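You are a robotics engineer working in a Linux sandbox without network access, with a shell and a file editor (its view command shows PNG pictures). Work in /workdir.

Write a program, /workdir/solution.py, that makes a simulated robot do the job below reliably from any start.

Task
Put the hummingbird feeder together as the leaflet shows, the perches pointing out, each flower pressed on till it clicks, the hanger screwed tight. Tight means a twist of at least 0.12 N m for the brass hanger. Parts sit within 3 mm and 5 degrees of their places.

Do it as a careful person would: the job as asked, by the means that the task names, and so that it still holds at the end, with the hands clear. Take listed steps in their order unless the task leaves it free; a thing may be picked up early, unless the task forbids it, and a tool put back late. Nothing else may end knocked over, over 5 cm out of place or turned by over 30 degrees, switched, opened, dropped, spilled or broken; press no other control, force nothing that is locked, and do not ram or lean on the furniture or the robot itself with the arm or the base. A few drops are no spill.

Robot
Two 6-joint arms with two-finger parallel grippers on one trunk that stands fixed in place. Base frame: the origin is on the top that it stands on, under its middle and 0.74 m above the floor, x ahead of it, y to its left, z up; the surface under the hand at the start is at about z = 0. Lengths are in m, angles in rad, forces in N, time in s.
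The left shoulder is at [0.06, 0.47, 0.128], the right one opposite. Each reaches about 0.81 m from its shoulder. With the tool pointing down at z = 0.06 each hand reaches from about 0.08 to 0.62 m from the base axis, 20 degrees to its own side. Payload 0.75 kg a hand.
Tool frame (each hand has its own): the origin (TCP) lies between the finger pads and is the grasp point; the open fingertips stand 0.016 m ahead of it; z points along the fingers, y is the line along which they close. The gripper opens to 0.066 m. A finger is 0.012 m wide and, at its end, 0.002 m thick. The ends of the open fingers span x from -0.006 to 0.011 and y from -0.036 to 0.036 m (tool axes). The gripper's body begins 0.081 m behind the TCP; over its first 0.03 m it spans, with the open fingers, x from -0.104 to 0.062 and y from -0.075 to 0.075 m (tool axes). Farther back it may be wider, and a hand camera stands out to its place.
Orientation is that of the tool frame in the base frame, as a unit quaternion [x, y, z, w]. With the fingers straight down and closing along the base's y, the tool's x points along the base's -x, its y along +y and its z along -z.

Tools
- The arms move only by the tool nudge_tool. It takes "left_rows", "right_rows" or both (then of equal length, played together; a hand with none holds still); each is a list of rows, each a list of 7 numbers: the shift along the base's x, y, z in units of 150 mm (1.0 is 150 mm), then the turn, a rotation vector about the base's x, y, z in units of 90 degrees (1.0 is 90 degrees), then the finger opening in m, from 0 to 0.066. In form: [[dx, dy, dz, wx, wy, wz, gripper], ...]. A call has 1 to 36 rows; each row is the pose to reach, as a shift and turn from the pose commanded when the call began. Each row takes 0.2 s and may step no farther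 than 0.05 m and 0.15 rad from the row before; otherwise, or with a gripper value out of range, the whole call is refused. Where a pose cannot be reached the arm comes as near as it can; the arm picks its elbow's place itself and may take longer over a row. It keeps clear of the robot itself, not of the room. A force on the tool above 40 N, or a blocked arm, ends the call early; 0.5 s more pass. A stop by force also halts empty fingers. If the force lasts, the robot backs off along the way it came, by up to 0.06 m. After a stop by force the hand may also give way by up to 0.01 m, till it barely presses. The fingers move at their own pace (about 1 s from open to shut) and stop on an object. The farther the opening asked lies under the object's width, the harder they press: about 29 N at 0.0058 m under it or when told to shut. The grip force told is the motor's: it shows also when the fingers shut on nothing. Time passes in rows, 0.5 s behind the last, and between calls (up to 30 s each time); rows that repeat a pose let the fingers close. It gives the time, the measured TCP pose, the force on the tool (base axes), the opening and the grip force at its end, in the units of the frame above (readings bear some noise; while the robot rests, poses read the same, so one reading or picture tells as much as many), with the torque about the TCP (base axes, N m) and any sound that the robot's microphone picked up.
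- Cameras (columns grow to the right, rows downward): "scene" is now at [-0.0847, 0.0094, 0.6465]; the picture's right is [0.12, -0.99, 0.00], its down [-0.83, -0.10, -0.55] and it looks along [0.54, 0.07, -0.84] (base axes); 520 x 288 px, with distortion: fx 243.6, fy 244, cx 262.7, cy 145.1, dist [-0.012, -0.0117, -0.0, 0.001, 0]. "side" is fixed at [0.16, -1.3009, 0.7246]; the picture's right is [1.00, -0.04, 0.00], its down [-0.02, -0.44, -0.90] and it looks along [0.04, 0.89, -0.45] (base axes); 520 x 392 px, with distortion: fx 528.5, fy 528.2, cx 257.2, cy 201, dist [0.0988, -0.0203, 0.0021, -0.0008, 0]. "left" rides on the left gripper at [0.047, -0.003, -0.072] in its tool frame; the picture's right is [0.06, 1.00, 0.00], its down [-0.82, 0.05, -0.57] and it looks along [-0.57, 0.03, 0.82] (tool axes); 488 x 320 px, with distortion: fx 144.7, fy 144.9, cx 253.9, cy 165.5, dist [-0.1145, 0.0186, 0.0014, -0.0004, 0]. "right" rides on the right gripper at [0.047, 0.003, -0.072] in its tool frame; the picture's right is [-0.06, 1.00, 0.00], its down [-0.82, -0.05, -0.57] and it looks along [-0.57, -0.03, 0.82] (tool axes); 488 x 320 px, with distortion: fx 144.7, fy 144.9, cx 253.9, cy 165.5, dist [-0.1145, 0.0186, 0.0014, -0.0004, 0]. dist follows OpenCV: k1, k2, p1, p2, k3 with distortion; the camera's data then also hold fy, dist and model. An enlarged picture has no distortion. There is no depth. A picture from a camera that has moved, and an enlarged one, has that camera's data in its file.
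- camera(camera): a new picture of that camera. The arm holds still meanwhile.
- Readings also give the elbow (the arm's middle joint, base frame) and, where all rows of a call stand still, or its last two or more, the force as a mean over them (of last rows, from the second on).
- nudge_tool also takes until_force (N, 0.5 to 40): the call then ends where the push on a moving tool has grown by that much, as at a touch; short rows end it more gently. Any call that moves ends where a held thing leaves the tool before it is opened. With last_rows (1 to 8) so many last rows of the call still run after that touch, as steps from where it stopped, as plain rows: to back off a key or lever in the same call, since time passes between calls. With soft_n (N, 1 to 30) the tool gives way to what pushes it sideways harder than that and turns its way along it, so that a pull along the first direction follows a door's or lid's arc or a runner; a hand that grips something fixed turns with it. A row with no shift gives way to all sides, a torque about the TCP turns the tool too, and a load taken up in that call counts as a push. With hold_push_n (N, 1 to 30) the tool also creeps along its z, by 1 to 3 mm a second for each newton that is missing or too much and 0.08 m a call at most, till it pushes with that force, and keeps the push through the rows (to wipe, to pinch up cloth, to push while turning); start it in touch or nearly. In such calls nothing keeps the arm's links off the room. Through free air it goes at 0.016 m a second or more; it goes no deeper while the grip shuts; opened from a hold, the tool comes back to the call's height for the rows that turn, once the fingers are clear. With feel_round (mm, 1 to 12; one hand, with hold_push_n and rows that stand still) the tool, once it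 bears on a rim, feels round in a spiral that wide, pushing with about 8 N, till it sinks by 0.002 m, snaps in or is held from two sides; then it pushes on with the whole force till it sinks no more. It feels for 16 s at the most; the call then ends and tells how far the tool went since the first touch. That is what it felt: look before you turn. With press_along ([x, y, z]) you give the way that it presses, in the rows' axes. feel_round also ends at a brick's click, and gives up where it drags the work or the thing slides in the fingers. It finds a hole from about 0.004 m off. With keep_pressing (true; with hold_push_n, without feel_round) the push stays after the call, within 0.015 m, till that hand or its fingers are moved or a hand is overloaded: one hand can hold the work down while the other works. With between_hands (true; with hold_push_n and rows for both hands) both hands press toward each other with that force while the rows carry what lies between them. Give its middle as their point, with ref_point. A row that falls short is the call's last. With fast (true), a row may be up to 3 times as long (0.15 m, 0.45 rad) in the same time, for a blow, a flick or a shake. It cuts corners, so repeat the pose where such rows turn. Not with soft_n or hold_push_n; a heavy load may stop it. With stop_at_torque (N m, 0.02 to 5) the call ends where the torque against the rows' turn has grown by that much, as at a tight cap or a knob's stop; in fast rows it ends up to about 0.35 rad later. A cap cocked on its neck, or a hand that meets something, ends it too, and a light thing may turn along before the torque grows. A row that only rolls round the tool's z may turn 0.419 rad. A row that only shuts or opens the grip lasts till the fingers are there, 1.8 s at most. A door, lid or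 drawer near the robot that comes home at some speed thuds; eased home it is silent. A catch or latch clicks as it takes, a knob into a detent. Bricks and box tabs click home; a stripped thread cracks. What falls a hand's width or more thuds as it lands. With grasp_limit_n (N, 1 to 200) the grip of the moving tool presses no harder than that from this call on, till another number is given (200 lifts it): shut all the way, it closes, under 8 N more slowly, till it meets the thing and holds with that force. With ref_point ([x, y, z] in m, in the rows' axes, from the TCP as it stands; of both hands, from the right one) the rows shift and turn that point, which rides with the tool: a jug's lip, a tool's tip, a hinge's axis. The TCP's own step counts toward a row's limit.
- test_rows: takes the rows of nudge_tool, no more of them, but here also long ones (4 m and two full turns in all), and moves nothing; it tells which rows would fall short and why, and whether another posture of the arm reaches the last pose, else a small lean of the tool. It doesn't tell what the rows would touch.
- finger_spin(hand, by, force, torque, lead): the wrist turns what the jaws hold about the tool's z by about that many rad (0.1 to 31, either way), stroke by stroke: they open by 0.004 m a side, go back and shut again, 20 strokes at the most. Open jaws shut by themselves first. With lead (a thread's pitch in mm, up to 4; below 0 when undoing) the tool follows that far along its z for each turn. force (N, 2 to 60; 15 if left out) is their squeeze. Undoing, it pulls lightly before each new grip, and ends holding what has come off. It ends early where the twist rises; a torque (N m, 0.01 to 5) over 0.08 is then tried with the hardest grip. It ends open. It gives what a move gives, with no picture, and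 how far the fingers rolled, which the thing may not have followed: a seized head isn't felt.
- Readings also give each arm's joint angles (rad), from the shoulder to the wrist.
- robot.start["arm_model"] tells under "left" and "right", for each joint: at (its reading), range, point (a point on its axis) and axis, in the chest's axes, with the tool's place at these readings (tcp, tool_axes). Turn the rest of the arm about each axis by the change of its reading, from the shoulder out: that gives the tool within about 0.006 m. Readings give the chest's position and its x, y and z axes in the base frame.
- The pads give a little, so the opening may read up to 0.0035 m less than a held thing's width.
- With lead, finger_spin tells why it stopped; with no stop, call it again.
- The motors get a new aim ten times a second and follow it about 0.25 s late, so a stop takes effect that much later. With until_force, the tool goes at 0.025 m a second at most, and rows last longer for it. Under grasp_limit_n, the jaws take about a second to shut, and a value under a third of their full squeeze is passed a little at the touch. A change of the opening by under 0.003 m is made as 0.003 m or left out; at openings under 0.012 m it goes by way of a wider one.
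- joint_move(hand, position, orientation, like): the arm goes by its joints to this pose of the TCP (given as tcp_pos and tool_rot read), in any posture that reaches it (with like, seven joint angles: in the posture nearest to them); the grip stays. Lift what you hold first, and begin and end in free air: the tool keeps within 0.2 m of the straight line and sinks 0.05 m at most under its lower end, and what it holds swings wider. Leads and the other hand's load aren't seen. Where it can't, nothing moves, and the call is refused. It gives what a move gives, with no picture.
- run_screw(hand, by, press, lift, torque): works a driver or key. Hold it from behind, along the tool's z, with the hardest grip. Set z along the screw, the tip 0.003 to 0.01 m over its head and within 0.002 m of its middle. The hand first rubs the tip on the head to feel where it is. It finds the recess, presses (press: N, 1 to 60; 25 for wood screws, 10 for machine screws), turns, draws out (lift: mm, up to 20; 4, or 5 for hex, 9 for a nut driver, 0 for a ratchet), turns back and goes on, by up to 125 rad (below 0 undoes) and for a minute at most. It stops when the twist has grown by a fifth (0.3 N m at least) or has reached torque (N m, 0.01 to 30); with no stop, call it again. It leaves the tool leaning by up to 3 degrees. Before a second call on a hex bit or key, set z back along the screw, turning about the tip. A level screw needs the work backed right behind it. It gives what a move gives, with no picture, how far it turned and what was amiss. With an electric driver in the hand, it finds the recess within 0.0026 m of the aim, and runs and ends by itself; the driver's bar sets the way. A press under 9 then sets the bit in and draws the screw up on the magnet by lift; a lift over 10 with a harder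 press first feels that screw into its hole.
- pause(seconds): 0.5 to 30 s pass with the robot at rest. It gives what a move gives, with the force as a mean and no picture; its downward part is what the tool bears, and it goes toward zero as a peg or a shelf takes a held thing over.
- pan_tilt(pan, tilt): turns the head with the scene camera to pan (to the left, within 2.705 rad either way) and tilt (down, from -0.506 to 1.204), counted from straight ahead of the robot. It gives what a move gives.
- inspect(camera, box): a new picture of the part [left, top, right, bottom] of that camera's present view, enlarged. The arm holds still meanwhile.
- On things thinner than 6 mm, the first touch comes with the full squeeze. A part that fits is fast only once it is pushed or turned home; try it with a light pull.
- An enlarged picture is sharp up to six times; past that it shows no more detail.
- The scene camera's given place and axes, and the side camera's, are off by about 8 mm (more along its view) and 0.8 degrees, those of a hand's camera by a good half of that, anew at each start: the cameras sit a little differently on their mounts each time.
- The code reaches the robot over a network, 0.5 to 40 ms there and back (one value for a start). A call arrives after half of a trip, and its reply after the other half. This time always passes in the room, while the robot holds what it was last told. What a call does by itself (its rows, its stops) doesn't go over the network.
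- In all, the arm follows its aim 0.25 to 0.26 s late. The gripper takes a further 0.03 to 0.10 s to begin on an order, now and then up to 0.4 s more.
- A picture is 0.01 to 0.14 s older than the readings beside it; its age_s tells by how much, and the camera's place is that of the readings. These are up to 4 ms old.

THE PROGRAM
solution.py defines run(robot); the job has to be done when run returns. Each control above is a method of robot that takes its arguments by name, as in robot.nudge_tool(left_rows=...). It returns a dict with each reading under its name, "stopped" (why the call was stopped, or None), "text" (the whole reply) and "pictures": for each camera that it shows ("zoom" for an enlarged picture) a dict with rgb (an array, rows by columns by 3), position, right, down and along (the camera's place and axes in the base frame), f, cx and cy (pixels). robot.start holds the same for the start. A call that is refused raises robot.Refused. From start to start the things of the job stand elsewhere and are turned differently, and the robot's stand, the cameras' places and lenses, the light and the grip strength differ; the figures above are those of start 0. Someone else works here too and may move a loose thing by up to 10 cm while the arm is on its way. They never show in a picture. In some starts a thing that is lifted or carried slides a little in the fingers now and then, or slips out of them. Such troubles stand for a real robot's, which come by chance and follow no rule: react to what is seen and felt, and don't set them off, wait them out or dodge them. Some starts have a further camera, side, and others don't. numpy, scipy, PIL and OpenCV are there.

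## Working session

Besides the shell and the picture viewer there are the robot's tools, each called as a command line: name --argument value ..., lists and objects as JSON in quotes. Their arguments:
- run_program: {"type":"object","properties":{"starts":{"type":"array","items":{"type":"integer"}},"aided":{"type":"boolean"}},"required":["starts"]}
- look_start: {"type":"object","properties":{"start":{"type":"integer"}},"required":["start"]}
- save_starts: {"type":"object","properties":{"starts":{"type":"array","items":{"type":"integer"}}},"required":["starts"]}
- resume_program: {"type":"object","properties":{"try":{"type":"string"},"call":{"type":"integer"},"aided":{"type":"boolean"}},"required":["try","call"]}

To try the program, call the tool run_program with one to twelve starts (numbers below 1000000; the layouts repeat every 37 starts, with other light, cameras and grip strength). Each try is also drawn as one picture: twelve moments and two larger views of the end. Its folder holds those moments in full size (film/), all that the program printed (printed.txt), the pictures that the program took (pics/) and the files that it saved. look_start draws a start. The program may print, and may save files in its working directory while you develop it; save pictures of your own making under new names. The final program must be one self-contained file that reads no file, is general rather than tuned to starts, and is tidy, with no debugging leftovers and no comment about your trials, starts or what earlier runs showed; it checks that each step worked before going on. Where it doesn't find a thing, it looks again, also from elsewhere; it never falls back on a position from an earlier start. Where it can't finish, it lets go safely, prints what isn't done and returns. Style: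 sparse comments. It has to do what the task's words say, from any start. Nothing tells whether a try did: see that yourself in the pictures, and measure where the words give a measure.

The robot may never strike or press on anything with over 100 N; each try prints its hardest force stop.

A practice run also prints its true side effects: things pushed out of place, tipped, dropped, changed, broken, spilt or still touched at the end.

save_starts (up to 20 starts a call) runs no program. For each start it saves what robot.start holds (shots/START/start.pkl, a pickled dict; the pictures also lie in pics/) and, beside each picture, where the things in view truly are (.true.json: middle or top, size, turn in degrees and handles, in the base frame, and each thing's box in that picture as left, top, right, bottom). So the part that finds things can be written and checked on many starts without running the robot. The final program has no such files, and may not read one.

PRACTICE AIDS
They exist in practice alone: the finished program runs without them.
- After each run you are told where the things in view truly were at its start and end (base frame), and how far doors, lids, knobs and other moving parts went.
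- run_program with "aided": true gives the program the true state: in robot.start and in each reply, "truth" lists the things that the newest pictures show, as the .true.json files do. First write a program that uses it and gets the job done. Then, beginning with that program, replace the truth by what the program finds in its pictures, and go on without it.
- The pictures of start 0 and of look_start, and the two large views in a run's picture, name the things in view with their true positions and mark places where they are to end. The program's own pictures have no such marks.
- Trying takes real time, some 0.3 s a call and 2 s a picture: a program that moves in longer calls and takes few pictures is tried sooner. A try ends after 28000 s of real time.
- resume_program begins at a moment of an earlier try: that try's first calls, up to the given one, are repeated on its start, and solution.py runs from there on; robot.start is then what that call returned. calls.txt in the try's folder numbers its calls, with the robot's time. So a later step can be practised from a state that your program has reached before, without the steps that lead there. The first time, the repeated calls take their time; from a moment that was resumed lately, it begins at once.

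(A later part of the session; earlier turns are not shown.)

```bash
cd /workdir; cat src/a_geo.py src/b_chain.py src/c_picture.py
```

```text
import copy
import functools
import itertools
import re

import cv2
import numpy as np
from scipy.optimize import least_squares
from scipy.spatial import ConvexHull
from scipy.spatial.transform import Rotation

X, Y, Z = np.eye(3)
DEG = np.pi / 180


def norm(v):
    return np.linalg.norm(v, axis=-1)


def unit(v):
    v = np.asarray(v, float)
    return v / np.maximum(norm(v), 1e-12)[..., None]


def rot(w):
    return cv2.Rodrigues(np.asarray(w, float))[0]


def rotvec(R):
    return Rotation.from_matrix(R[:3, :3]).as_rotvec()


def pose(p=(0, 0, 0), R=None):
    T = np.eye(4)
    T[:3, 3] = p
    if R is not None:
        T[:3, :3] = R
    return T


def turn(w):
    return pose(R=rot(w))


def inv(T):
    return pose(-T[:3, :3].T @ T[:3, 3], T[:3, :3].T)


def apply(T, P):
    return np.asarray(P, float) @ T[:3, :3].T + T[:3, 3]


def angle(a, b):
    return np.arctan2(norm(np.cross(a, b)), np.dot(a, b))


def align(a, b):
    """The least rotation that takes direction a to b."""
    return rot(unit(np.cross(a, b)) * angle(a, b))


def heading(a):
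    return np.array([np.cos(a), np.sin(a), 0.0])


def bearing(v):
    return np.arctan2(v[1], v[0])


def flat(v):
    return np.asarray(v, float) * [1, 1, 0]


def raised(T, by):
    return pose(Z * by) @ T


def swung(T, w, about):
    """T turned by the rotation vector w about a point."""
    return pose(about) @ turn(w) @ pose(-about) @ T


def wrap(a, period=2 * np.pi):
    return (a + period / 2) % period - period / 2


def frame(z, x):
    z = unit(z)
    y = unit(np.cross(z, x))
    return np.column_stack([np.cross(y, z), y, z])


def along(a, b, step):
    n = max(1, int(norm(b - a) / step))
    return a + (np.arange(n)[:, None] + 0.5) / n * (b - a), np.tile(unit(b - a), (n, 1))


class Tube:
    """A cylinder about the z of its frame, hollow if inner is given."""

    def __init__(self, outer, z0, z1, inner=0.0, at=(0, 0, 0), R=None, solid=True, drawn="tbs"):
        self.outer, self.inner, self.z0, self.z1 = outer, inner, z0, z1
        self.T, self.solid, self.drawn = pose(at, R), solid, drawn
        self.back = inv(self.T)
        self.middle, self.size = apply(self.T, Z * (z0 + z1) / 2), np.hypot(outer, (z1 - z0) / 2)

    def moved(self, T):
        T = T @ self.T
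        return Tube(self.outer, self.z0, self.z1, self.inner, T[:3, 3], T[:3, :3], self.solid, self.drawn)

    def hit(self, eye, dirs, grow=0.0):
        o, d = apply(self.back, eye), dirs @ self.T[:3, :3]
        a = np.maximum(d[:, 0] ** 2 + d[:, 1] ** 2, 1e-12)
        mid = -(d[:, :2] @ o[:2]) / a
        near = o[0] ** 2 + o[1] ** 2 - a * mid ** 2

        def span(r):
            half = np.sqrt(np.maximum(r * r - near, 0) / a)
            return mid - half, mid + half

        dz = np.where(np.abs(d[:, 2]) < 1e-9, 1e-9, d[:, 2])
        s0, s1 = (self.z0 - grow - o[2]) / dz, (self.z1 + grow - o[2]) / dz
        t0, t1 = span(self.outer + grow)
        t0, t1 = np.maximum(t0, np.minimum(s0, s1)), np.minimum(t1, np.maximum(s0, s1))
        if self.inner:
            h0, h1 = span(self.inner - grow)
            t0 = np.where((t0 >= h0) & (t0 < h1), h1, t0)
        return np.where((t0 < t1) & (t1 > 0), t0, np.inf)

    def distance(self, P):
        Q = apply(self.back, P)
        r = np.hypot(Q[:, 0], Q[:, 1])
        a = np.maximum(r - self.outer, self.inner - r) if self.inner else r - self.outer
        b = np.maximum(Q[:, 2] - self.z1, self.z0 - Q[:, 2])
        return np.hypot(np.maximum(a, 0), np.maximum(b, 0)) + np.minimum(np.maximum(a, b), 0)

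    def edges(self, eye, step):
        o, out = apply(self.back, eye), []
        circles = dict(t=(self.outer, self.z1), b=(self.outer, self.z0),
                       T=(self.inner, self.z1), B=(self.inner, self.z0))
        for key, (r, z) in circles.items():
            if key in self.drawn:
                n = max(8, int(2 * np.pi * r / step))
                c, s = np.cos(np.arange(n) * 2 * np.pi / n), np.sin(np.arange(n) * 2 * np.pi / n)
                out.append((np.column_stack([r * c, r * s, np.full(n, z)]), np.column_stack([-s, c, 0 * c])))
        far = np.hypot(o[0], o[1])
        if "s" in self.drawn and far > self.outer:
            for side in (-1, 1):
                p = self.outer * heading(bearing(o) + side * np.arccos(self.outer / far))
                out.append(along(p + Z * self.z0, p + Z * self.z1, step))
        return [(apply(self.T, P), D @ self.T[:3, :3].T) for P, D in out]


class Block:
    """The convex hull of some corners."""

    def __init__(self, corners, solid=True, lines=None):
        self.corners, self.solid = np.array(corners, float), solid
        self.middle = self.corners.mean(0)
        self.size = norm(self.corners - self.middle).max()
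        hull = ConvexHull(self.corners)
        self.planes = hull.equations[np.unique(hull.equations.round(5), axis=0, return_index=True)[1]]
        on = np.abs(self.corners @ self.planes[:, :3].T + self.planes[:, 3]) < 1e-3
        self.lines = lines if lines is not None else [
            (i, j) for i in range(len(on)) for j in range(i) if (on[i] & on[j]).sum() > 1]

    def moved(self, T):
        return Block(apply(T, self.corners), self.solid, self.lines)

    def hit(self, eye, dirs, grow=0.0):
        slope = dirs @ self.planes[:, :3].T
        slope = np.where(np.abs(slope) < 1e-9, 1e-9, slope)
        t = (np.reshape(grow, (-1, 1)) - (self.planes[:, :3] @ eye + self.planes[:, 3])) / slope
        t0, t1 = np.where(slope < 0, t, -np.inf).max(1), np.where(slope > 0, t, np.inf).min(1)
        return np.where((t0 < t1) & (t1 > 0), t0, np.inf)

    def distance(self, P):
        return (P @ self.planes[:, :3].T + self.planes[:, 3]).max(1)

    def edges(self, eye, step):
        return [along(self.corners[i], self.corners[j], step) for i, j in self.lines]


def box(xs, ys, zs, T=np.eye(4), **options):
    return Block(apply(T, [(x, y, z) for x in xs for y in ys for z in zs]), **options)


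def first_hit(shapes, eye, dirs, grow=0.0):
    t = np.full(len(dirs), np.inf)
    for shape in shapes:
        if shape.solid:
            to = shape.middle - eye
            near = to @ to - (dirs @ to) ** 2 < (shape.size + 2 * grow) ** 2
            if near.any():
                t[near] = np.minimum(t[near], shape.hit(eye, dirs[near], grow))
    return t


class Model:
    """Shapes, each with the name of its colour."""

    def __init__(self, colour, shapes):
        self.shapes, self.colours = list(shapes), [colour] * len(shapes)

    def plus(self, other, T=np.eye(4)):
        both = Model(None, self.shapes + [shape.moved(T) for shape in other.shapes])
        both.colours = self.colours + other.colours
        return both

    def distance(self, P):
        """The least distance of these points from the model, below 0 if one is inside."""
        return min(shape.distance(P).min(initial=1e3) for shape in self.shapes if shape.solid)

    def points(self):
        """Points all over its edges."""
        eyes = [500 * heading(k * np.pi / 4) + 30 * Z for k in range(3)]
        P = np.vstack([P for eye in eyes for shape in self.shapes for P, _ in shape.edges(eye, 2.5)])
        return P[np.unique(P.round(1), axis=0, return_index=True)[1]]

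    def edges(self, eye, step, gap):
        """Visible edge points, their directions, the side of the background (0: neither) and their shapes."""
        found = [(P, D, np.full(len(P), k)) for k, shape in enumerate(self.shapes) for P, D in shape.edges(eye, step)]
        P, D, owner = (np.concatenate(v) for v in zip(*found))
        far, dirs = norm(P - eye), unit(P - eye)
        solid = np.array([shape.solid for shape in self.shapes])[owner]
        seen = norm(np.cross(dirs, D)) > 0.12
        for k, shape in enumerate(self.shapes):
            if shape.solid:
                seen &= shape.hit(eye, dirs, np.where((owner == k) | ~solid, -0.03, 0.03)) > far
        P, D = P[seen], D[seen]
        side = unit(np.cross(D, P - eye)) * gap
        free = np.isinf(first_hit(self.shapes, eye, unit(np.vstack([P + side, P - side]) - eye))).reshape(2, -1)
        return P, D, free[0].astype(int) - free[1], owner[seen]
JOINTS = [0, 1, 3, 4, 5, 6]


def read_pose(reply, hand):
    return pose(np.array(reply[hand + "_tcp_pos"]) * 1000,
                Rotation.from_quat(reply[hand + "_tool_rot"]).as_matrix())


def twist(A, B):
    """Shift and turn, in base axes, from pose A to pose B."""
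    return np.r_[B[:3, 3] - A[:3, 3], rotvec(B[:3, :3] @ A[:3, :3].T)]


class Chain:
    """Kinematics of one arm."""

    def __init__(self, start, hand):
        model = start["arm_model"][hand]
        chest = pose(np.array(start["chest position"]) * 1000, np.array(start["chest axes"]).T)
        self.home = np.array(model["at"])[JOINTS]
        self.low, self.high = np.array(model["range"])[JOINTS].T
        self.points = apply(chest, np.array(model["point"])[JOINTS] * 1000)
        self.axes = unit(np.array(model["axis"])[JOINTS] @ chest[:3, :3].T)
        tool = np.array(model["tool_axes"])
        self.tool = chest @ pose(np.array(model["tcp"]) * 1000, frame(tool[2], tool[0]))
        self.span = norm(self.points[2] - self.points[1]) + norm(self.points[4] - self.points[2]) - 2

    def links(self, q):
        T, points, axes = np.eye(4), [], []
        for point, axis, by in zip(self.points, self.axes, q - self.home):
            points.append(apply(T, point))
            axes.append(T[:3, :3] @ axis)
            R = rot(axis * by)
            T = T @ pose(point - R @ point, R)
        return T @ self.tool, np.array(points), np.array(axes)

    def forward(self, q):
        return self.links(q)[0]

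    def jacobian(self, q):
        T, points, axes = self.links(q)
        return T, np.vstack([np.cross(axes, T[:3, 3] - points).T, axes.T])

    def refine(self, goal, q):
        for _ in range(40):
            T, J = self.jacobian(q)
            e = twist(T, goal)
            if norm(e[:3]) < 0.005 and norm(e[3:]) < 2e-5:
                return q
            W = np.array([1, 1, 1, 200, 200, 200])
            J = J * W[:, None]
            dq = np.linalg.solve(J.T @ J + 4 * np.eye(6), J.T @ (e * W))
            q = q + dq * min(1, 0.4 / np.abs(dq).max())
        return None

    def inverse(self, goal, margin=0.08):
        """The elbow-up joint angles for a tool pose, or None if it is out of reach."""
        wrist = apply(goal, apply(inv(self.tool), self.points[4])) - self.points[0]
        was = self.points[4] - self.points[0]
        swing = wrap(bearing(wrist) - bearing(was)) * self.axes[0, 2]
        if norm(wrist + self.points[0] - self.points[1]) > self.span:
            return None
        q = np.array([self.home[0] + swing, 0.2, 1.5, 0, 1.4, 0])
        T, _, axes = self.links(q)
        q[5] = bearing(T[:3, :3].T @ align(goal[:3, 2], T[:3, 2]) @ goal[:3, 0]) * (axes[5] @ T[:3, 2])
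        q = self.refine(goal, q)
        if q is None or abs(q[3]) > 1.6:
            return None
        q[5] = wrap(q[5])
        return q if (q > self.low + margin).all() and (q < self.high - margin).all() else None
class Picture:
    """One picture with its lens. `place` is the camera's pose; `hidden` lists models in the way, with their poses."""

    def __init__(self, data):
        self.rgb = np.asarray(data["rgb"])
        self.height, self.width = self.rgb.shape[:2]
        self.f = float(data["f"])
        self.K = np.array([[self.f, 0, data["cx"]], [0, data.get("fy", self.f), data["cy"]], [0, 0, 1]], float)
        self.dist = np.array(data.get("dist", np.zeros(5)), float)
        self.place = pose(np.array(data["position"]) * 1000, frame(data["along"], data["right"]))
        self.smooth = cv2.GaussianBlur(self.rgb.astype(np.float32), (0, 0), 0.7)
        self.tints, self.hidden = {}, []

    def project(self, P):
        P = np.atleast_2d(P)
        z = np.maximum(P[:, 2], 0.35 * np.hypot(P[:, 0], P[:, 1]) + 1e-6)
        x, y = P[:, 0] / z, P[:, 1] / z
        if self.dist.any():
            k1, k2, p1, p2, k3 = self.dist
            r = x * x + y * y
            x, y = x * k + 2 * p1 * x * y + p2 * (r + 2 * x * x), y * k + 2 * p2 * x * y + p1 * (r + 2 * y * y)
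        return np.column_stack([x * self.K[0, 0] + self.K[0, 2], y * self.K[1, 1] + self.K[1, 2]])

    def rays(self, uv):
        uv = np.asarray(uv, float).reshape(-1, 1, 2)
        xy = cv2.undistortPointsIter(uv, self.K, self.dist, None, None, (cv2.TERM_CRITERIA_COUNT, 30, 0))[:, 0]
        return unit(np.column_stack([xy, np.ones(len(xy))]))

    def pixels(self, P):
        return self.project(apply(inv(self.place), P))

    def ground(self, uv, z):
        dirs = self.rays(uv) @ self.place[:3, :3].T
        return self.place[:3, 3] + dirs * ((z - self.place[2, 3]) / np.minimum(dirs[:, 2], -0.05))[:, None]

    def depth(self, P, things, grow):
        """How far the lines of sight to these points run before they meet one of the things."""
        far = np.full(len(P), np.inf)
        for model, T in things:
            eye, Q = apply(inv(T), self.place[:3, 3]), apply(inv(T), P)
            far = np.minimum(far, first_hit(model.shapes, eye, unit(Q - eye), grow))
        return far

    def clear(self, P):
        """Which of these points nothing hides."""
        return self.depth(P, self.hidden, 0.6) > norm(P - self.place[:3, 3])

    def scale(self, point):
        """Pixels to the millimetre."""
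        return self.f / norm(point - self.place[:3, 3])

    def behind(self, *things):
        """The same picture with more things in the way."""
        pic = copy.copy(self)
        pic.hidden = self.hidden + list(things)
        return pic

    def shows(self, uv, border=0):
        return ((uv >= border) & (uv <= np.array([self.width, self.height]) - 1 - border)).all(1)


def sample(image, uv):
    uv = np.asarray(uv, np.float32)
    return cv2.remap(image, uv[..., 0], uv[..., 1], cv2.INTER_LINEAR, borderMode=cv2.BORDER_REPLICATE)


def enlarged(robot, camera, lens, uv):
    size = np.array([lens.width, lens.height])
    low, high = np.clip(uv.min(0), 0, size), np.clip(uv.max(0), 0, size)
    half = size / 2 * np.clip(((high - low) / size).max(), 1 / 6, 1)
    middle = np.clip((low + high) / 2, half, size - half)
    reply = robot.inspect(camera=camera, box=[int(round(v)) for v in (*(middle - half), *(middle + half))])
    return Picture(reply["pictures"]["zoom"])


def ball(centre, radius):
    return centre + radius * unit([(x, y, z) for x in (-1, 0, 1) for y in (-1, 0, 1) for z in (-1, 0, 1)])
```

```bash
cd /workdir; cat src/d_fit.py src/e_parts.py
```

```text
def ramp(v, lo, hi):
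    return np.clip((v - lo) / (hi - lo), 0, 1)


def tint(pic, name):
    """How well each pixel suits a part's colour, from 0 to 1."""
    if name not in pic.tints:
        h, s, v = np.moveaxis(cv2.cvtColor(pic.smooth / 255, cv2.COLOR_RGB2HSV), 2, 0)

        def hue(mid, full, none):
            return ramp(np.abs(wrap(h - mid, 360)), none, full)

        if name == "red":
            out = hue(-8, 15, 23) * ramp(s, 0.15, 0.35) * ramp(v, 0.05, 0.12)
        elif name == "yellow":
            out = hue(52, 12, 20) * ramp(s, 0.42, 0.62) * ramp(v, 0.1, 0.25)
        elif name == "brass":
            out = hue(45, 14, 24) * ramp(s, 0.48, 0.68) * ramp(v, 0.08, 0.2)
        elif name == "green":
            out = hue(112, 30, 45) * ramp(s, 0.25, 0.42)
        elif name == "teal":
            out = hue(174, 14, 26) * ramp(s, 0.25, 0.45) * ramp(v, 0.1, 0.25)
        elif name == "blue":
            out = hue(212, 14, 22) * ramp(s, 0.28, 0.42)
        elif name == "brown":
            out = hue(19, 5, 9) * ramp(s, 0.3, 0.42)
        elif name == "wood":
            out = hue(38, 16, 26) * ramp(s, 0.14, 0.22)
        elif name == "dark":
            out = ramp(v, 0.5, 0.2) * ramp(s * v, 0.16, 0.08)
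        elif name == "slate":
            r, g, b = np.moveaxis(pic.smooth + 25, 2, 0)
            out = ramp((r + b) / (2 * g), 0.96, 0.99) * ramp(np.abs(r - b) / g, 0.26, 0.14) * ramp(g, 200, 160)
        else:
            out = ramp(pic.smooth.min(2) / 255, 0.3, 1.0) * 2.5
        pic.tints[name] = out.astype(np.float32)
    return pic.tints[name]


class Outline:
    """The edges that a picture should show of a model at the pose W."""

    def __init__(self, pic, model, W, spacing=4.0):
        self.pic, T = pic, inv(pic.place) @ W
        eye = inv(T)[:3, 3]
        pixel = norm(eye) / pic.f
        P, D, side, owner = model.edges(eye, spacing * pixel, 1.5 * pixel)
        Q, D = apply(T, P), D @ T[:3, :3].T
        uv = pic.project(Q)
        keep = pic.shows(uv, 3) & (Q[:, 2] > 15) & pic.clear(apply(W, P))
        self.share = (keep & (side != 0)).sum() / max(1, (side != 0).sum())
        P, Q, D, uv, side = P[keep], Q[keep], D[keep], uv[keep], side[keep]
        self.P, self.uv, self.outer, self.colours = P, uv, side != 0, np.array(model.colours)[owner[keep]]
        self.tangent = unit(pic.project(Q + 0.05 * D) - uv)
        away = pic.project(Q + 0.05 * unit(np.cross(D, Q)) * np.where(side < 0, -1, 1)[:, None]) - uv
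        self.normal = self.tangent[:, ::-1] * [1, -1]
        self.normal *= np.sign((self.normal * away).sum(1))[:, None]

    def search(self, reach):
        """Find the places and strengths of the best steps in the picture across each edge point."""
        s = np.arange(-reach - 3, reach + 4)
        grid = self.uv[:, None] + s[None, :, None] * self.normal[:, None]
        line = sum(sample(self.pic.smooth, grid + k * self.tangent[:, None]) for k in (-1.3, 0, 1.3)) / 3
        step = norm(line[:, 2:] - line[:, :-2])
        a, b, c = step[:, 1:-3], step[:, 2:-2], step[:, 3:-1]
        strength = np.where((b >= a) & (b > c), b * b / (b * b + 14.0 ** 2), 0)
        place = s[3:-3] + 0.5 * (a - c) / np.minimum(a - 2 * b + c, -1e-6) * (strength > 0)
        own = np.zeros(grid.shape[:2])
        for colour in set(self.colours):
            own[self.colours == colour] = sample(tint(self.pic, colour), grid[self.colours == colour])
        drop = ramp(own[:, 1:-5] - own[:, 5:-1], -0.02, 0.2)
        strength = strength * np.where(self.outer[:, None], 0.08 + drop, 0.6)
        best = np.argsort(-strength, 1)[:, :6]
        self.steps, self.strength = np.take_along_axis(place, best, 1), np.take_along_axis(strength, best, 1)

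    def pull(self, W, blur):
        """Normal equations for a shift and turn of the model in its own axes."""
        T = inv(self.pic.place) @ W
        Q = apply(T, self.P)
        uv = self.pic.project(Q)
        G = np.column_stack([((self.pic.project(Q + 0.01 * a) - uv) * self.normal).sum(1) for a in T[:3, :3].T]) * 100
        J = np.hstack([G, np.cross(self.P, G)])
        off = self.steps - ((uv - self.uv) * self.normal).sum(1)[:, None]
        self.met = np.minimum(1, (self.strength * np.exp(-0.5 * (off / 1.2) ** 2)).max(1) / 0.5)
        share = self.strength * np.exp(-0.5 * (off / blur) ** 2)
        total = share.sum(1) + 1e-9
        weight = total / (total + 0.15) * np.minimum(1, total + 0.3) * min(1, 80 / len(total)) / (0.5 * blur) ** 2
        return J.T @ (J * weight[:, None]), J.T @ (weight * (share * off).sum(1) / total)


def nudged(T, d):
    """T shifted and turned by d, in its own axes."""
    return T @ pose(d[:3], rot(d[3:]))


def difference(A, B):
    """The nudge from A to B."""
    off = inv(A) @ B
    return np.r_[off[:3, 3], rotvec(off)]


def trust(shift, degrees, R=np.eye(3), at=(0, 0, 0)):
    """Weights for a prior with these spreads of the point `at`, along and about the axes R."""
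    lever = np.eye(6)
    lever[:3, 3:] = np.cross(np.eye(3), at).T
    root = np.kron(np.eye(2), R.T) @ lever / np.r_[np.broadcast_to(shift, 3), np.broadcast_to(degrees, 3) * DEG][:, None]
    return root.T @ root


class Fit:
    """A model's edges pulled onto those of some pictures. `score` is the share of its outline that was met.

    The prior holds the weights of six deviations from `expected`, the first guess if there is none."""

    def __init__(self, pics, model, W, reach, prior, expected=None):
        expected = W if expected is None else expected
        self.pics, self.model = pics, model
        self.W, self.score, self.inner, self.share = W, 0.0, 0.0, 0.0
        for span, blurs in ((reach, np.geomspace(reach / 2, 2, 6)), (5, (2, 1.5, 1.2, 1, 1)), (3, (1, 0.8, 0.8))):
            lines = [Outline(pic, model, W) for pic in pics]
            lines = [line for line in lines if line.outer.sum() >= 8]
            if not lines:
                return
            for line in lines:
                line.search(int(span))
            for blur in blurs:
                H, g = map(sum, zip(*(line.pull(W, blur) for line in lines)))
                damping = np.diag([0.02] * 3 + [30] * 3)
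                W = nudged(W, np.linalg.solve(H + prior + damping, g + prior @ difference(W, expected)))
        self.W, self.weights, self.share = W, H, max(line.share for line in lines)
        self.score = np.mean([line.met[line.outer].mean() for line in lines])
        self.inner = np.mean([line.met[~line.outer].sum() / max(8, (~line.outer).sum()) for line in lines])


def slide(pic, model, W, reach):
    """Swing the model across the picture to where its outline suits its colour best."""
    line = Outline(pic, model, W, spacing=6.0)
    if line.outer.sum() < 8:
        return W, 0.0
    stride = max(1.5, reach / 14)
    s = np.arange(-14, 15) * stride
    shifts, score = np.stack(np.meshgrid(s, s), -1).reshape(-1, 1, 2), 0
    for colour in set(line.colours[line.outer]):
        own = cv2.GaussianBlur(tint(pic, colour), (0, 0), stride * 0.7)
        mine = line.outer & (line.colours == colour)
        uv, out = line.uv[mine] + shifts, 1.5 * stride * line.normal[mine]
        score += np.clip(sample(own, uv - out) - sample(own, uv + out), -0.2, 0.6).sum(1) / 0.6 / line.outer.sum()
    best = np.argmax(score * (1 - 0.1 * (norm(shifts[:, 0]) / reach) ** 2))
    a, b = pic.rays(line.uv.mean(0) + [(0, 0), shifts[best, 0]]) @ pic.place[:3, :3].T
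    eye, middle = pic.place[:3, 3], apply(W, line.P.mean(0))
    return pose((align(a, b) - np.eye(3)) @ (middle - eye)) @ W, score[best]
QUARTERS = [turn(Z * k * np.pi / 2) for k in range(4)]
TIPS = np.array([2.5, 0, 15.3])


class Hold:
    """A way to grip a part: the point between the jaws, the width there and how far the tips reach past it.

    `sides` gives a penalty for each direction, in the part's axes, in which the camera may stand."""

    def __init__(self, point, width, depth, sides=None):
        self.point, self.width, self.depth, self.sides = np.array(point, float), width, depth, sides or {0: 0}


class Kind:
    """A sort of part.

    Its seats are poses in the basin's axes, and it fits them in `spins` ways. Lowered onto one, it can first
    catch at the height `entry`, and is out of everything's way at `clear`. `mark` is the middle of its bulk."""

    def __init__(self, name, model, mark, holds, seats=(), spins=24, entry=0.0, clear=45.0):
        self.name, self.model, self.mark, self.holds = name, model, np.array(mark, float), holds
        self.seats, self.spins, self.entry, self.clear = seats, spins, entry, clear
        self.colour, self.points = model.colours[0], model.points()
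        self.radius = norm(self.points - self.mark).max()
        self.bounds = Model(None, [Tube(norm(flat(self.points)).max(), 0, self.points[:, 2].max())])

    def lowest(self, W):
        return apply(W, self.points)[:, 2].min()


def basin_shapes():
    shapes = [Tube(70, 29, 30, 67, drawn="tT"), Tube(69.8, 1.7, 29, 65, drawn="b"), Tube(65, 1, 3, drawn=""),
              Tube(8, 3, 54, drawn="s")]
    for T in QUARTERS:
        at = apply(T, [46, 0, 0])
        shapes += [box((66, 92), (-9.05, 9.05), (0.55, 7.5), T), box((79.1, 86.9), (-3.9, 3.9), (7.5, 21.7), T),
                   Tube(8.1, 3, 43.6, at=at, drawn="s"), Tube(5.45, 30, 45.6, at=at, drawn="t")]
    return shapes


def perch_shapes():
    return [box((-7.35, 7.35), (-7.35, 7.35), (0, 16)), box((-4.45, 4.45), (-4.45, 4.45), (15.99, 16.01), solid=False),
            box((6.35, 31), (-2.9, 2.9), (0.8, 5.4)), Tube(2.8, -24, 24, at=(31, 0, 3), R=rot(X * np.pi / 2))]


def cover_shapes():
    holes = [Tube(8.2, 0, 9.5, at=apply(T, [46, 0, 0]), solid=False, drawn="t") for T in QUARTERS]
    return [Tube(74.2, 0, 9.5, drawn="tb"), Tube(16, 9.5, 34, 8.4, drawn="tTs")] + holes


def flower_shapes():
    petals = [Tube(8.85, 20, 22.4, at=9.1 * heading(k * 72 * DEG), drawn="tb") for k in range(5)]
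    return [Tube(11.4, 0, 20, 9.1, drawn="bsB"), Tube(4.5, 20, 20.7, drawn="t", solid=False),
            Tube(8, 20, 20.6, drawn="")] + petals


def hanger_shapes():
    shapes = [Tube(12, 0, 16), Tube(2.3, 16, 50, drawn="s")]
    for k in range(16):
        out = np.array([np.cos(k * np.pi / 8), 0, np.sin(k * np.pi / 8)])
        shapes.append(Tube(2.3, -2.75, 2.75, at=out * 12.6 + Z * 62.6, R=frame(np.cross(out, Y), Y), drawn="s"))
    return shapes


def around(radius, z):
    return [T @ pose([radius, 0, z]) for T in QUARTERS]


BASIN = Kind("basin", Model("white", basin_shapes()).plus(Model("brass", [Tube(2.5, 54, 94, drawn="ts")])),
             (0, 0, 20), [Hold((0, 0, 45), 16, 7)])
PERCH = Kind("perch", Model("red", perch_shapes()), (2, 0, 9),
             [Hold((0, 0, 10.5), 14.7, 4.3, {180: 0, 0: 0.8, 90: 1, 270: 1}),
              Hold((0, 0, 13.5), 14.7, 2.5, {180: 1, 0: 1.8, 90: 2, 270: 2}),
              Hold((19, 0, 3.5), 5.8, 2.5, {180: 2, 0: 2.5})],
             around(83, 7.5), spins=1, entry=14.2)
GASKET = Kind("gasket", Model("teal", [Tube(70, 8.2, 10.5, 62.7, drawn="tbT"), Tube(65, 0, 8.2, 62.7, drawn="bB")]),
              (0, 0, 6), [Hold((0, 66.35, 8), 7.3, 5, {0: 0, 180: 0})], [pose(Z * 21.8)], entry=8.2, clear=86)
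COVER = Kind("cover", Model("red", cover_shapes()), (0, 0, 10), [Hold((0, 0, 22), 32, 8)],
             [pose(Z * 25.3)], spins=4, entry=13.3, clear=82)
GUARD = Kind("bee guard", Model("dark", [Tube(4, 1.5, 15.3, drawn="s"), Tube(3, 0, 2, drawn="b"),
                                         Tube(7.45, 15.3, 23.4), Tube(5.5, 20, 24.8, drawn="t")]),
             (0, 0, 17), [Hold((0, 0, 19.8), 14.9, 3.3)], around(46, 30.3), entry=15.3)
FLOWER = Kind("flower", Model("yellow", flower_shapes()), (0, 0, 16),
              [Hold((0, 0, 21.2), 35.4, 5), Hold((0, 0, 7), 22.8, 4, {0: 1})], around(46, 34.8), entry=20.3)
MOAT = Kind("ant moat", Model("green", [Tube(25, 20, 21, 21.8, drawn="tT"), Tube(22, 0, 20, 21, drawn="b"),
                                        Tube(21.8, 0, 3, 3.5, drawn=""), Tube(8, 3, 25, 3.5, drawn="tTs")]),
            (0, 0, 14), [Hold((0, 0, 20), 16, 5), Hold((0, 0, 20.5), 50, 5, {0: 1.5})], [pose(Z * 59.3)],
            entry=34.7, clear=58)
HANGER = Kind("hanger", Model("brass", hanger_shapes()), (0, 0, 9), [Hold((0, 0, 8.5), 24, 4.5)],
              [pose(Z * 84.3)], entry=9.7, clear=35)
STEPS = [PERCH, GASKET, COVER, GUARD, FLOWER, MOAT, HANGER]


@functools.lru_cache(None)
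def fingers(gap):
    tip = [(x, y, TIPS[2]) for y in (0, 1.5) for x in (8, -2)]
    waist = [(x, y, -25) for y in (4, 20) for x in (15.8, -16.6)]
    knee = [(x, y, z) for y in (4.5, 23) for x, z in ((23, -40), (30, -50), (26, -60), (-25, -55))]
    shapes = []
    for side in (-1, 1):
        for corners, lines in ((tip + waist, [(0, 1), (0, 2), (0, 4), (2, 6), (1, 5)]), (waist + knee, [])):
            shapes.append(Block([(x, side * (gap / 2 + y), z) for x, y, z in corners], lines=lines))
    return Model("dark", shapes)


@functools.lru_cache(None)
def gripper(gap):
    """The fingers with the rail, the camera, the motor and the wrist."""
    def slab(profile, half):
        return Block([(x, y, z) for x, z in profile for y in (-half, half)])

    return fingers(gap).plus(Model("dark", [
        box((-20, 20), (-75, 75), (-95, -73)), slab([(35, -66), (57, -70), (65, -82), (44, -135), (0, -95)], 22),
        slab([(0, -81), (-95, -96), (-104, -121), (-60, -135), (0, -135)], 27), box((-35, 44), (-35, 35), (-205, -95))]))


@functools.lru_cache(None)
def corners(gap):
    return np.vstack([shape.corners for shape in gripper(gap).shapes])
```

```bash
cd /workdir; cat src/f_arm.py src/h_calibrate.py
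```

```text
DOWN = np.diag([-1.0, 1.0, -1.0])
ROW_UNITS = np.array([150] * 3 + [np.pi / 2] * 3)
STIFFNESS = np.array([200, 200, 200, 100, 100, 50])
NOTHING = np.zeros((0, 3))


class Trouble(Exception):
    """A step went wrong in a way that a fresh attempt may mend."""


def downward(p, yaw, tilt=0.0):
    """A tool pose with the camera on the side `yaw`; a tilt above 0 lowers the camera."""
    return pose(p, rot(Z * (yaw + np.pi)) @ rot(-Y * tilt) @ DOWN)


def camera_side(T):
    return bearing(T[:3, 1]) + np.pi / 2


def backed(T, by):
    return T @ pose(-Z * by)


class Arm:
    """One arm, moved in true poses: zero errors and the friction of its joints are made up for."""

    def __init__(self, robot, hand):
        self.robot, self.hand = robot, hand
        self.chain = Chain(robot.start, hand)
        self.shoulder = flat(self.chain.points[0])
        self.lens = Picture(robot.start["pictures"][hand])
        self.told_mount = inv(read_pose(robot.start, hand)) @ self.lens.place
        self.mount = self.told_mount
        self.offsets = np.zeros(6)
        self.clicks, self.parked = 0, False
        self.note(robot.start)
        self.opening, self.load = min(self.gap, 66), None
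        self.aim, self.way = self.q.copy(), np.zeros(6)
        self.play = np.array([7, 9, 7, 3, 3, 3]) * 1e-3
        self.doubt = np.tile(np.diag([15e-3, 4e-3]) ** 2, (6, 1, 1))

    def note(self, reply):
        self.reply = reply
        told = np.array(reply[self.hand + "_joint angles"])[JOINTS]
        q = self.chain.refine(read_pose(reply, self.hand), told)
        self.q = told if q is None else q
        self.gap = reply[self.hand + "_finger_gap"] * 1000
        self.force = np.array(reply[self.hand + "_contact_force"])
        self.clicks += "click" in reply["text"]

    def forget_aim(self):
        self.aim = self.q.copy()
        self.doubt[:, 0, 0] += 15e-3 ** 2

    @property
    def tool(self):
        return self.chain.forward(self.q + self.offsets)

    def joints_for(self, T):
        q = self.chain.inverse(T)
        if q is None:
            return None
        q = q - self.offsets
        return q if (q > self.chain.low + 0.08).all() and (q < self.chain.high - 0.08).all() else None

    def strain(self, T):
        """How awkward a pose is: 0 at ease, about 1 with the arm stretched or the wrist at its end."""
        q = self.joints_for(T)
        if q is None:
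            return np.inf
        points = self.chain.links(q + self.offsets)[1]
        return ramp(self.chain.span - norm(points[4] - points[1]), 25, 0) + ramp(abs(q[5]), 2.6, 3.0)

    def rows(self, aims):
        start = self.chain.forward(self.aim)
        return {self.hand + "_rows": [[*twist(start, self.chain.forward(q)) / ROW_UNITS, self.opening / 1000]
                                      for q in aims]}

    def send(self, aims, **options):
        """Command these joint angles, one after the other. Gives the reason if the robot stopped."""
        self.parked, steps = False, [self.aim]
        for q in aims:
            step = twist(self.chain.forward(steps[-1]), self.chain.forward(q))
            n = int(max(norm(step[:3]) / 45, norm(step[3:]) / 0.135)) + 1
            steps += list(np.linspace(steps[-1], q, n + 1)[1:])
        for first in range(1, len(steps), 24):
            part = steps[first:first + 24]
            self.note(self.robot.nudge_tool(**self.rows(part), **options))
            self.aim = part[-1].copy()
            if self.reply["stopped"] or "out of reach" in self.reply["text"] or norm(self.aim - self.q) > 0.25:
                self.forget_aim()
                return self.reply["stopped"] or "it fell short"

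    def follow(self, path, free=True):
        """Run through joint angles, leading each joint by its play. In free air, learn from where it ends."""
        aims, last, aim, began = [], self.q, self.aim, self.q
        for q in path:
            moves = np.abs(q - last) > 8e-4
            self.way = np.where(moves, np.sign(q - last), self.way)
            aim = np.where(moves, q + self.way * self.play, aim)
            last = np.where(moves, q, last)
            aims.append(aim)
        stopped = self.send(aims)
        if stopped:
            raise Trouble(f"the {self.hand} arm was stopped: {stopped}")
        if free:
            self.learn(began)

    def learn(self, began):
        """A Kalman step for each joint: how far off the aim is, and how wide the play."""
        far = norm(self.q - began)
        for j, P in enumerate(self.doubt):
            P += np.diag([0.04 * far + 5e-4, 3e-4]) ** 2
            h = np.array([1, self.way[j]])
            miss = self.aim[j] - self.q[j] - self.way[j] * self.play[j]
            if abs(self.q[j] - began[j]) < 1e-3 and -2 * self.play[j] < miss * self.way[j] < 0:
                continue
            gain = P @ h / (h @ P @ h + (2.5e-3 + min(0.02 * far, 4e-3)) ** 2)
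            P -= np.outer(gain, h @ P)
            self.aim[j] -= gain[0] * miss
            self.play[j] = np.clip(self.play[j] + gain[1] * miss, 1e-3, 0.03)

    def limber(self):
        """Rock all joints to and fro to learn their play."""
        middle = self.q
        for side in (1, -1, 1, -1, 1, -1):
            self.follow([middle + side * np.array([6, 6, -6, 6, 6, 6]) * s for s in (5e-4, 1.5e-3)])

    def line(self, goal, q0, step):
        """Joint angles along a straight line of the tool's point."""
        q1 = self.joints_for(goal)
        if q1 is None:
            raise Trouble(f"the {self.hand} arm cannot reach {goal[:3, 3].round()}")
        turns = [self.chain.forward(q0 + (q1 - q0) * s + self.offsets) for s in np.linspace(0, 1, 9)]
        turned = 8 * max(norm(twist(A, B)[3:]) for A, B in zip(turns, turns[1:]))
        p0 = turns[0][:3, 3]
        n = int(max(norm(goal[:3, 3] - p0) / step, turned / 0.12)) + 1
        path = []
        for s in np.arange(1, n + 1) / n:
            q = q0 + (q1 - q0) * s + self.offsets
            on_line = self.chain.refine(pose(p0 + (goal[:3, 3] - p0) * s, self.chain.forward(q)[:3, :3]), q)
            path.append((q if on_line is None else on_line) - self.offsets)
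        return path

    def legs(self, goals, step):
        legs = []
        for goal in goals:
            legs.append(self.line(goal, legs[-1][-1] if legs else self.q, step))
        return legs

    def glide(self, path, free=True):
        before = path[-2] if len(path) > 1 else self.q
        if norm(path[-1] - before) > 0.03:
            path = path[:-1] + [path[-1] + unit(before - path[-1]) * 0.012, path[-1]]
        self.follow(path, free)

    def move(self, *goals, step=35.0, free=True):
        self.glide(sum(self.legs(goals, step), []), free)

    def within_reach(self, T, about=None):
        """T, leant toward the shoulder and turned off the wrist's end as far as it takes."""
        about = T[:3, 3] if about is None else about
        axis = unit(np.cross(about - self.shoulder, Z))
        for lean, spin in itertools.product(range(0, 60, 5), (0, 15, -15)):
            leant = swung(swung(T, Z * spin * DEG, about), axis * lean * DEG, about)
            if self.joints_for(leant) is not None:
                return leant
        return T

    def miss(self, goal):
        return goal[:3, 3] - self.tool[:3, 3]

    def settle(self, goal, within=0.5, tries=4):
        for _ in range(tries):
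            if norm(self.miss(goal) * [1, 1, 0.5]) < within:
                break
            self.move(goal)

    def press(self, force):
        """Bear straight down: each joint's aim is set off by its share of the force."""
        lead = self.chain.jacobian(self.q + self.offsets)[1][2] / 1000 * -force / STIFFNESS
        self.follow([self.q + lead * share for share in (0.7, 1, 1)], free=False)

    def grip(self, opening):
        self.opening = float(np.clip(opening, 0, 66))
        self.send([self.aim])

    def lowest(self, T):
        low = apply(T, corners(round(self.gap)))[:, 2].min()
        return min(low, self.load.kind.lowest(T @ self.load.H)) if self.load else low

    def room(self, T, points):
        """How far the hand and its load stay from these points."""
        P = apply(inv(T), points)
        room = gripper(round(max(self.gap, self.opening))).distance(P)
        return min(room, self.load.kind.bounds.distance(apply(inv(self.load.H), P))) if self.load else room

    def clearance(self, T, gap):
        """Roughly how far the hand stays from the room that the robot keeps free round the arm's foot and the post."""
        balls = np.array([(0, side * y, z, r) for side in (-1, 1)
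                          for y, z, r in ((gap / 2 + 5, -20, 26), (gap / 2 + 2, -67, 46), (57, -91, 37))]
                         + [(57, 0, -90, 25), (-90, 0, -118, 32), (0, 0, -155, 35), (0, 0, -210, 35)])
        P = apply(T, balls[:, :3])
        body = ((self.shoulder, 30, 109), (self.shoulder, 124, 46), (0, 30, 46), (0, 600, 14))
        return min((np.hypot(norm(flat(P) - foot), np.maximum(P[:, 2] - top, 0)) - radius - balls[:, 3]).min()
                   for foot, top, radius in body)

    def hindered(self, path):
        """The numbers of those joint angles at which the arm would meet the robot's body."""
        if all(self.clearance(self.chain.forward(q + self.offsets), self.opening) > 35 for q in path):
            return []
        if abs(self.gap - self.opening) > 3 and not self.load:
            self.grip(self.opening)
        picked = np.unique(np.linspace(0, len(path) - 1, 24).round().astype(int))
        text = self.robot.test_rows(**self.rows([path[k] for k in picked]))["text"]
        short = re.search(r"fall short: rows? ([\d, ]+)", text)
        return [picked[int(k) - 1] for k in re.findall(r"\d+", short[1])] if short else []

    def admits(self, *poses):
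        """Whether the arm can take these poses in turn, and the last one with some way to spare."""
        p = flat(poses[-1][:3, 3])
        body = min((self.shoulder, 0 * p), key=lambda centre: norm(centre - p))
        qs = [self.joints_for(T) for T in (*poses, pose(7 * unit(body - p) - 2 * Z) @ poses[-1])]
        if any(q is None for q in qs) or any(self.clearance(T, self.opening) < -4 for T in poses):
            return False
        return all(k < 3 for k in self.hindered(list(np.linspace(self.q, qs[0], 5)[1:-1]) + qs))

    def routes(self, goal):
        for height in (52, 80, 110, 140, 180):
            ends = [self.within_reach(raised(T, max(0, height - self.lowest(T)))) for T in (self.tool, goal)]
            yield ends
            if min(T[0, 3] for T in ends) < 260:
                out = [self.within_reach(pose(X * max(0, 260 - T[0, 3])) @ T) for T in ends]
                yield [ends[0], *out, ends[1]]

    def travel(self, goal, tall=NOTHING):
        """Up, across and down, by the lowest route that passes the points of the tall things."""
        fallback, least = None, min(8, *(self.clearance(T, self.opening) - 2 for T in (self.tool, goal)))
        for stops in self.routes(goal):
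            try:
                legs = self.legs(stops + [goal], 40)
            except Trouble:
                continue
            across = np.array(sum(legs[1:-1], legs[0][-1:]))
            poses = [self.chain.forward(q + self.offsets) for q in (*across, *(across[1:] + across[:-1]) / 2)]
            if all(self.lowest(T) > 44 and self.room(T, tall) > 11 and self.clearance(T, self.opening) > least
                   for T in poses):
                fallback = sum(legs, [])
                if not self.hindered(fallback):
                    break
        if fallback is None:
            raise Trouble(f"the {self.hand} arm finds no way to {goal[:3, 3].round()}")
        self.glide(fallback)

    def park(self, tall=NOTHING):
        if not self.parked:
            self.travel(downward([270, 560 * np.sign(self.shoulder[1]), 200], np.pi), tall)
            self.parked = True

    def view(self, pic, T):
        """The picture as taken from the tool pose T."""
        pic.tool, pic.place, pic.hidden = T, T @ self.mount, [(fingers(round(self.gap)), T)]
        return pic

    def picture(self, P):
        """An enlarged picture of the hand's camera that takes in these points."""
        uv = self.lens.project(apply(inv(self.tool @ self.mount), P))
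        pic = enlarged(self.robot, self.hand, self.lens, uv)
        q = self.chain.refine(pic.place @ inv(self.told_mount), self.q)
        pic.q = self.q if q is None else q
        return self.view(pic, self.chain.forward(pic.q + self.offsets))

    def facing(self, point, distance, yaw, tilt=0.0, lean=15 * DEG):
        """The tool pose from which the camera sees a point `lean` off the fingers' direction."""
        T = downward((0, 0, 0), yaw, tilt)
        seen = self.mount[:3, 3] + distance * np.array([-np.sin(lean), 0, np.cos(lean)])
        return self.within_reach(pose(point - apply(T, seen)) @ T, point)
def fit_fingers(arm, pics):
    """The fingers' fit in the camera's axes, which tells where the camera sits on the hand."""
    seen = [copy.copy(pic) for pic in pics]
    for pic in seen:
        pic.place, pic.hidden = np.eye(4), []
    model, told = fingers(arm.gap), inv(arm.told_mount)
    starts = [slide(seen[0], model, nudged(told, [0, 0, dz, 0, 0, 0]), seen[0].f / 12)[0] for dz in (-4, 0, 4)]
    return max((Fit(seen, model, W, 12, trust(5, 0.4), told) for W in starts + [inv(arm.mount)]), key=lambda f: f.score)


def solve_offsets(arm, sights, guess):
    """Zero errors of the joints, and the basin's pose, from how the camera saw the basin in several postures."""
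    def basin(x):
        return pose([x[6], x[7], 0]) @ guess @ turn(Z * x[8] * DEG)

    def misfit(x):
        out = [x[:6] / 3, x[6:] / [10, 10, 3]]
        for q, seen, root in sights:
            camera = arm.chain.forward(q + x[:6] * DEG) @ arm.mount
            out.append(root @ difference(seen, inv(camera) @ basin(x)))
        return np.concatenate(out)

    x = least_squares(misfit, np.r_[arm.offsets / DEG, 0, 0, 0], loss="soft_l1", f_scale=2).x
    arm.offsets = x[:6] * DEG
    return basin(x), norm(misfit(x)[9:].reshape(-1, 6))


def whitening(fit):
    spread = np.linalg.inv(fit.weights + trust(50, 20)) * 4 + np.linalg.inv(trust(0.3, 0.12))
    return np.linalg.cholesky(np.linalg.inv(spread)).T


def sight_basin(pic, basin, sure):
    """The bare basin's fit from an arm whose errors are not yet known."""
    W = slide(pic, BASIN.model, basin, pic.f * (0.05 if sure else 0.2))[0]
    rough = [Fit([pic], BASIN.model, W @ turn(Z * a * DEG), 16, trust(20, 3)) for a in ((0,) if sure > 2 else (0, -6, 6))]
    return max((Fit([pic], BASIN.model, fit.W, 6, trust(20, 3)) for fit in rough), key=lambda fit: fit.score)


def calibrate(arm, guess):
    """Learn the arm's errors by looking at the basin from all round. Gives the basin's pose."""
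    pics, sights, basin, mounted = [], [], guess, False
    home = bearing(arm.shoulder - guess[:3, 3])
    views = ((300, 0, 0), (240, 0, 22), (240, 50, -22), (235, 100, 0), (330, 40, 0), (240, -30, -22), (235, -90, 15))
    arm.opening = 66
    for count, (distance, yaw, tilt) in enumerate(views, 1):
        middle = apply(basin, BASIN.mark)
        T = arm.facing(middle, distance, home + yaw * DEG, tilt * DEG, 26 * DEG)
        if not arm.admits(T):
            continue
        arm.move(T)
        tips = apply(arm.tool, [(x, y, z) for x in (-5, 20) for y in (-48, 48) for z in (15, -10)])
        pics.append(arm.picture(np.vstack([ball(middle, 105 if sights else 150), tips])))
        if len(pics) in (1, 3) or count == len(views):
            fit = fit_fingers(arm, pics)
            if fit.score > 0.5:
                arm.mount, mounted = inv(fit.W), True
        pic = arm.view(pics[-1], pics[-1].tool)
        fit = sight_basin(pic, basin, len(sights))
        if fit.score > 0.6:
            sights.append((pic.q, inv(pic.place) @ fit.W, whitening(fit)))
            basin, misfits = solve_offsets(arm, sights, guess)
    if len(sights) < 5 or not mounted or np.sort(misfits)[-2] > 8:
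        arm.offsets = np.zeros(6)
        raise Trouble(f"the views of the {arm.hand} hand do not agree")
    arm.limber()
    return basin
```

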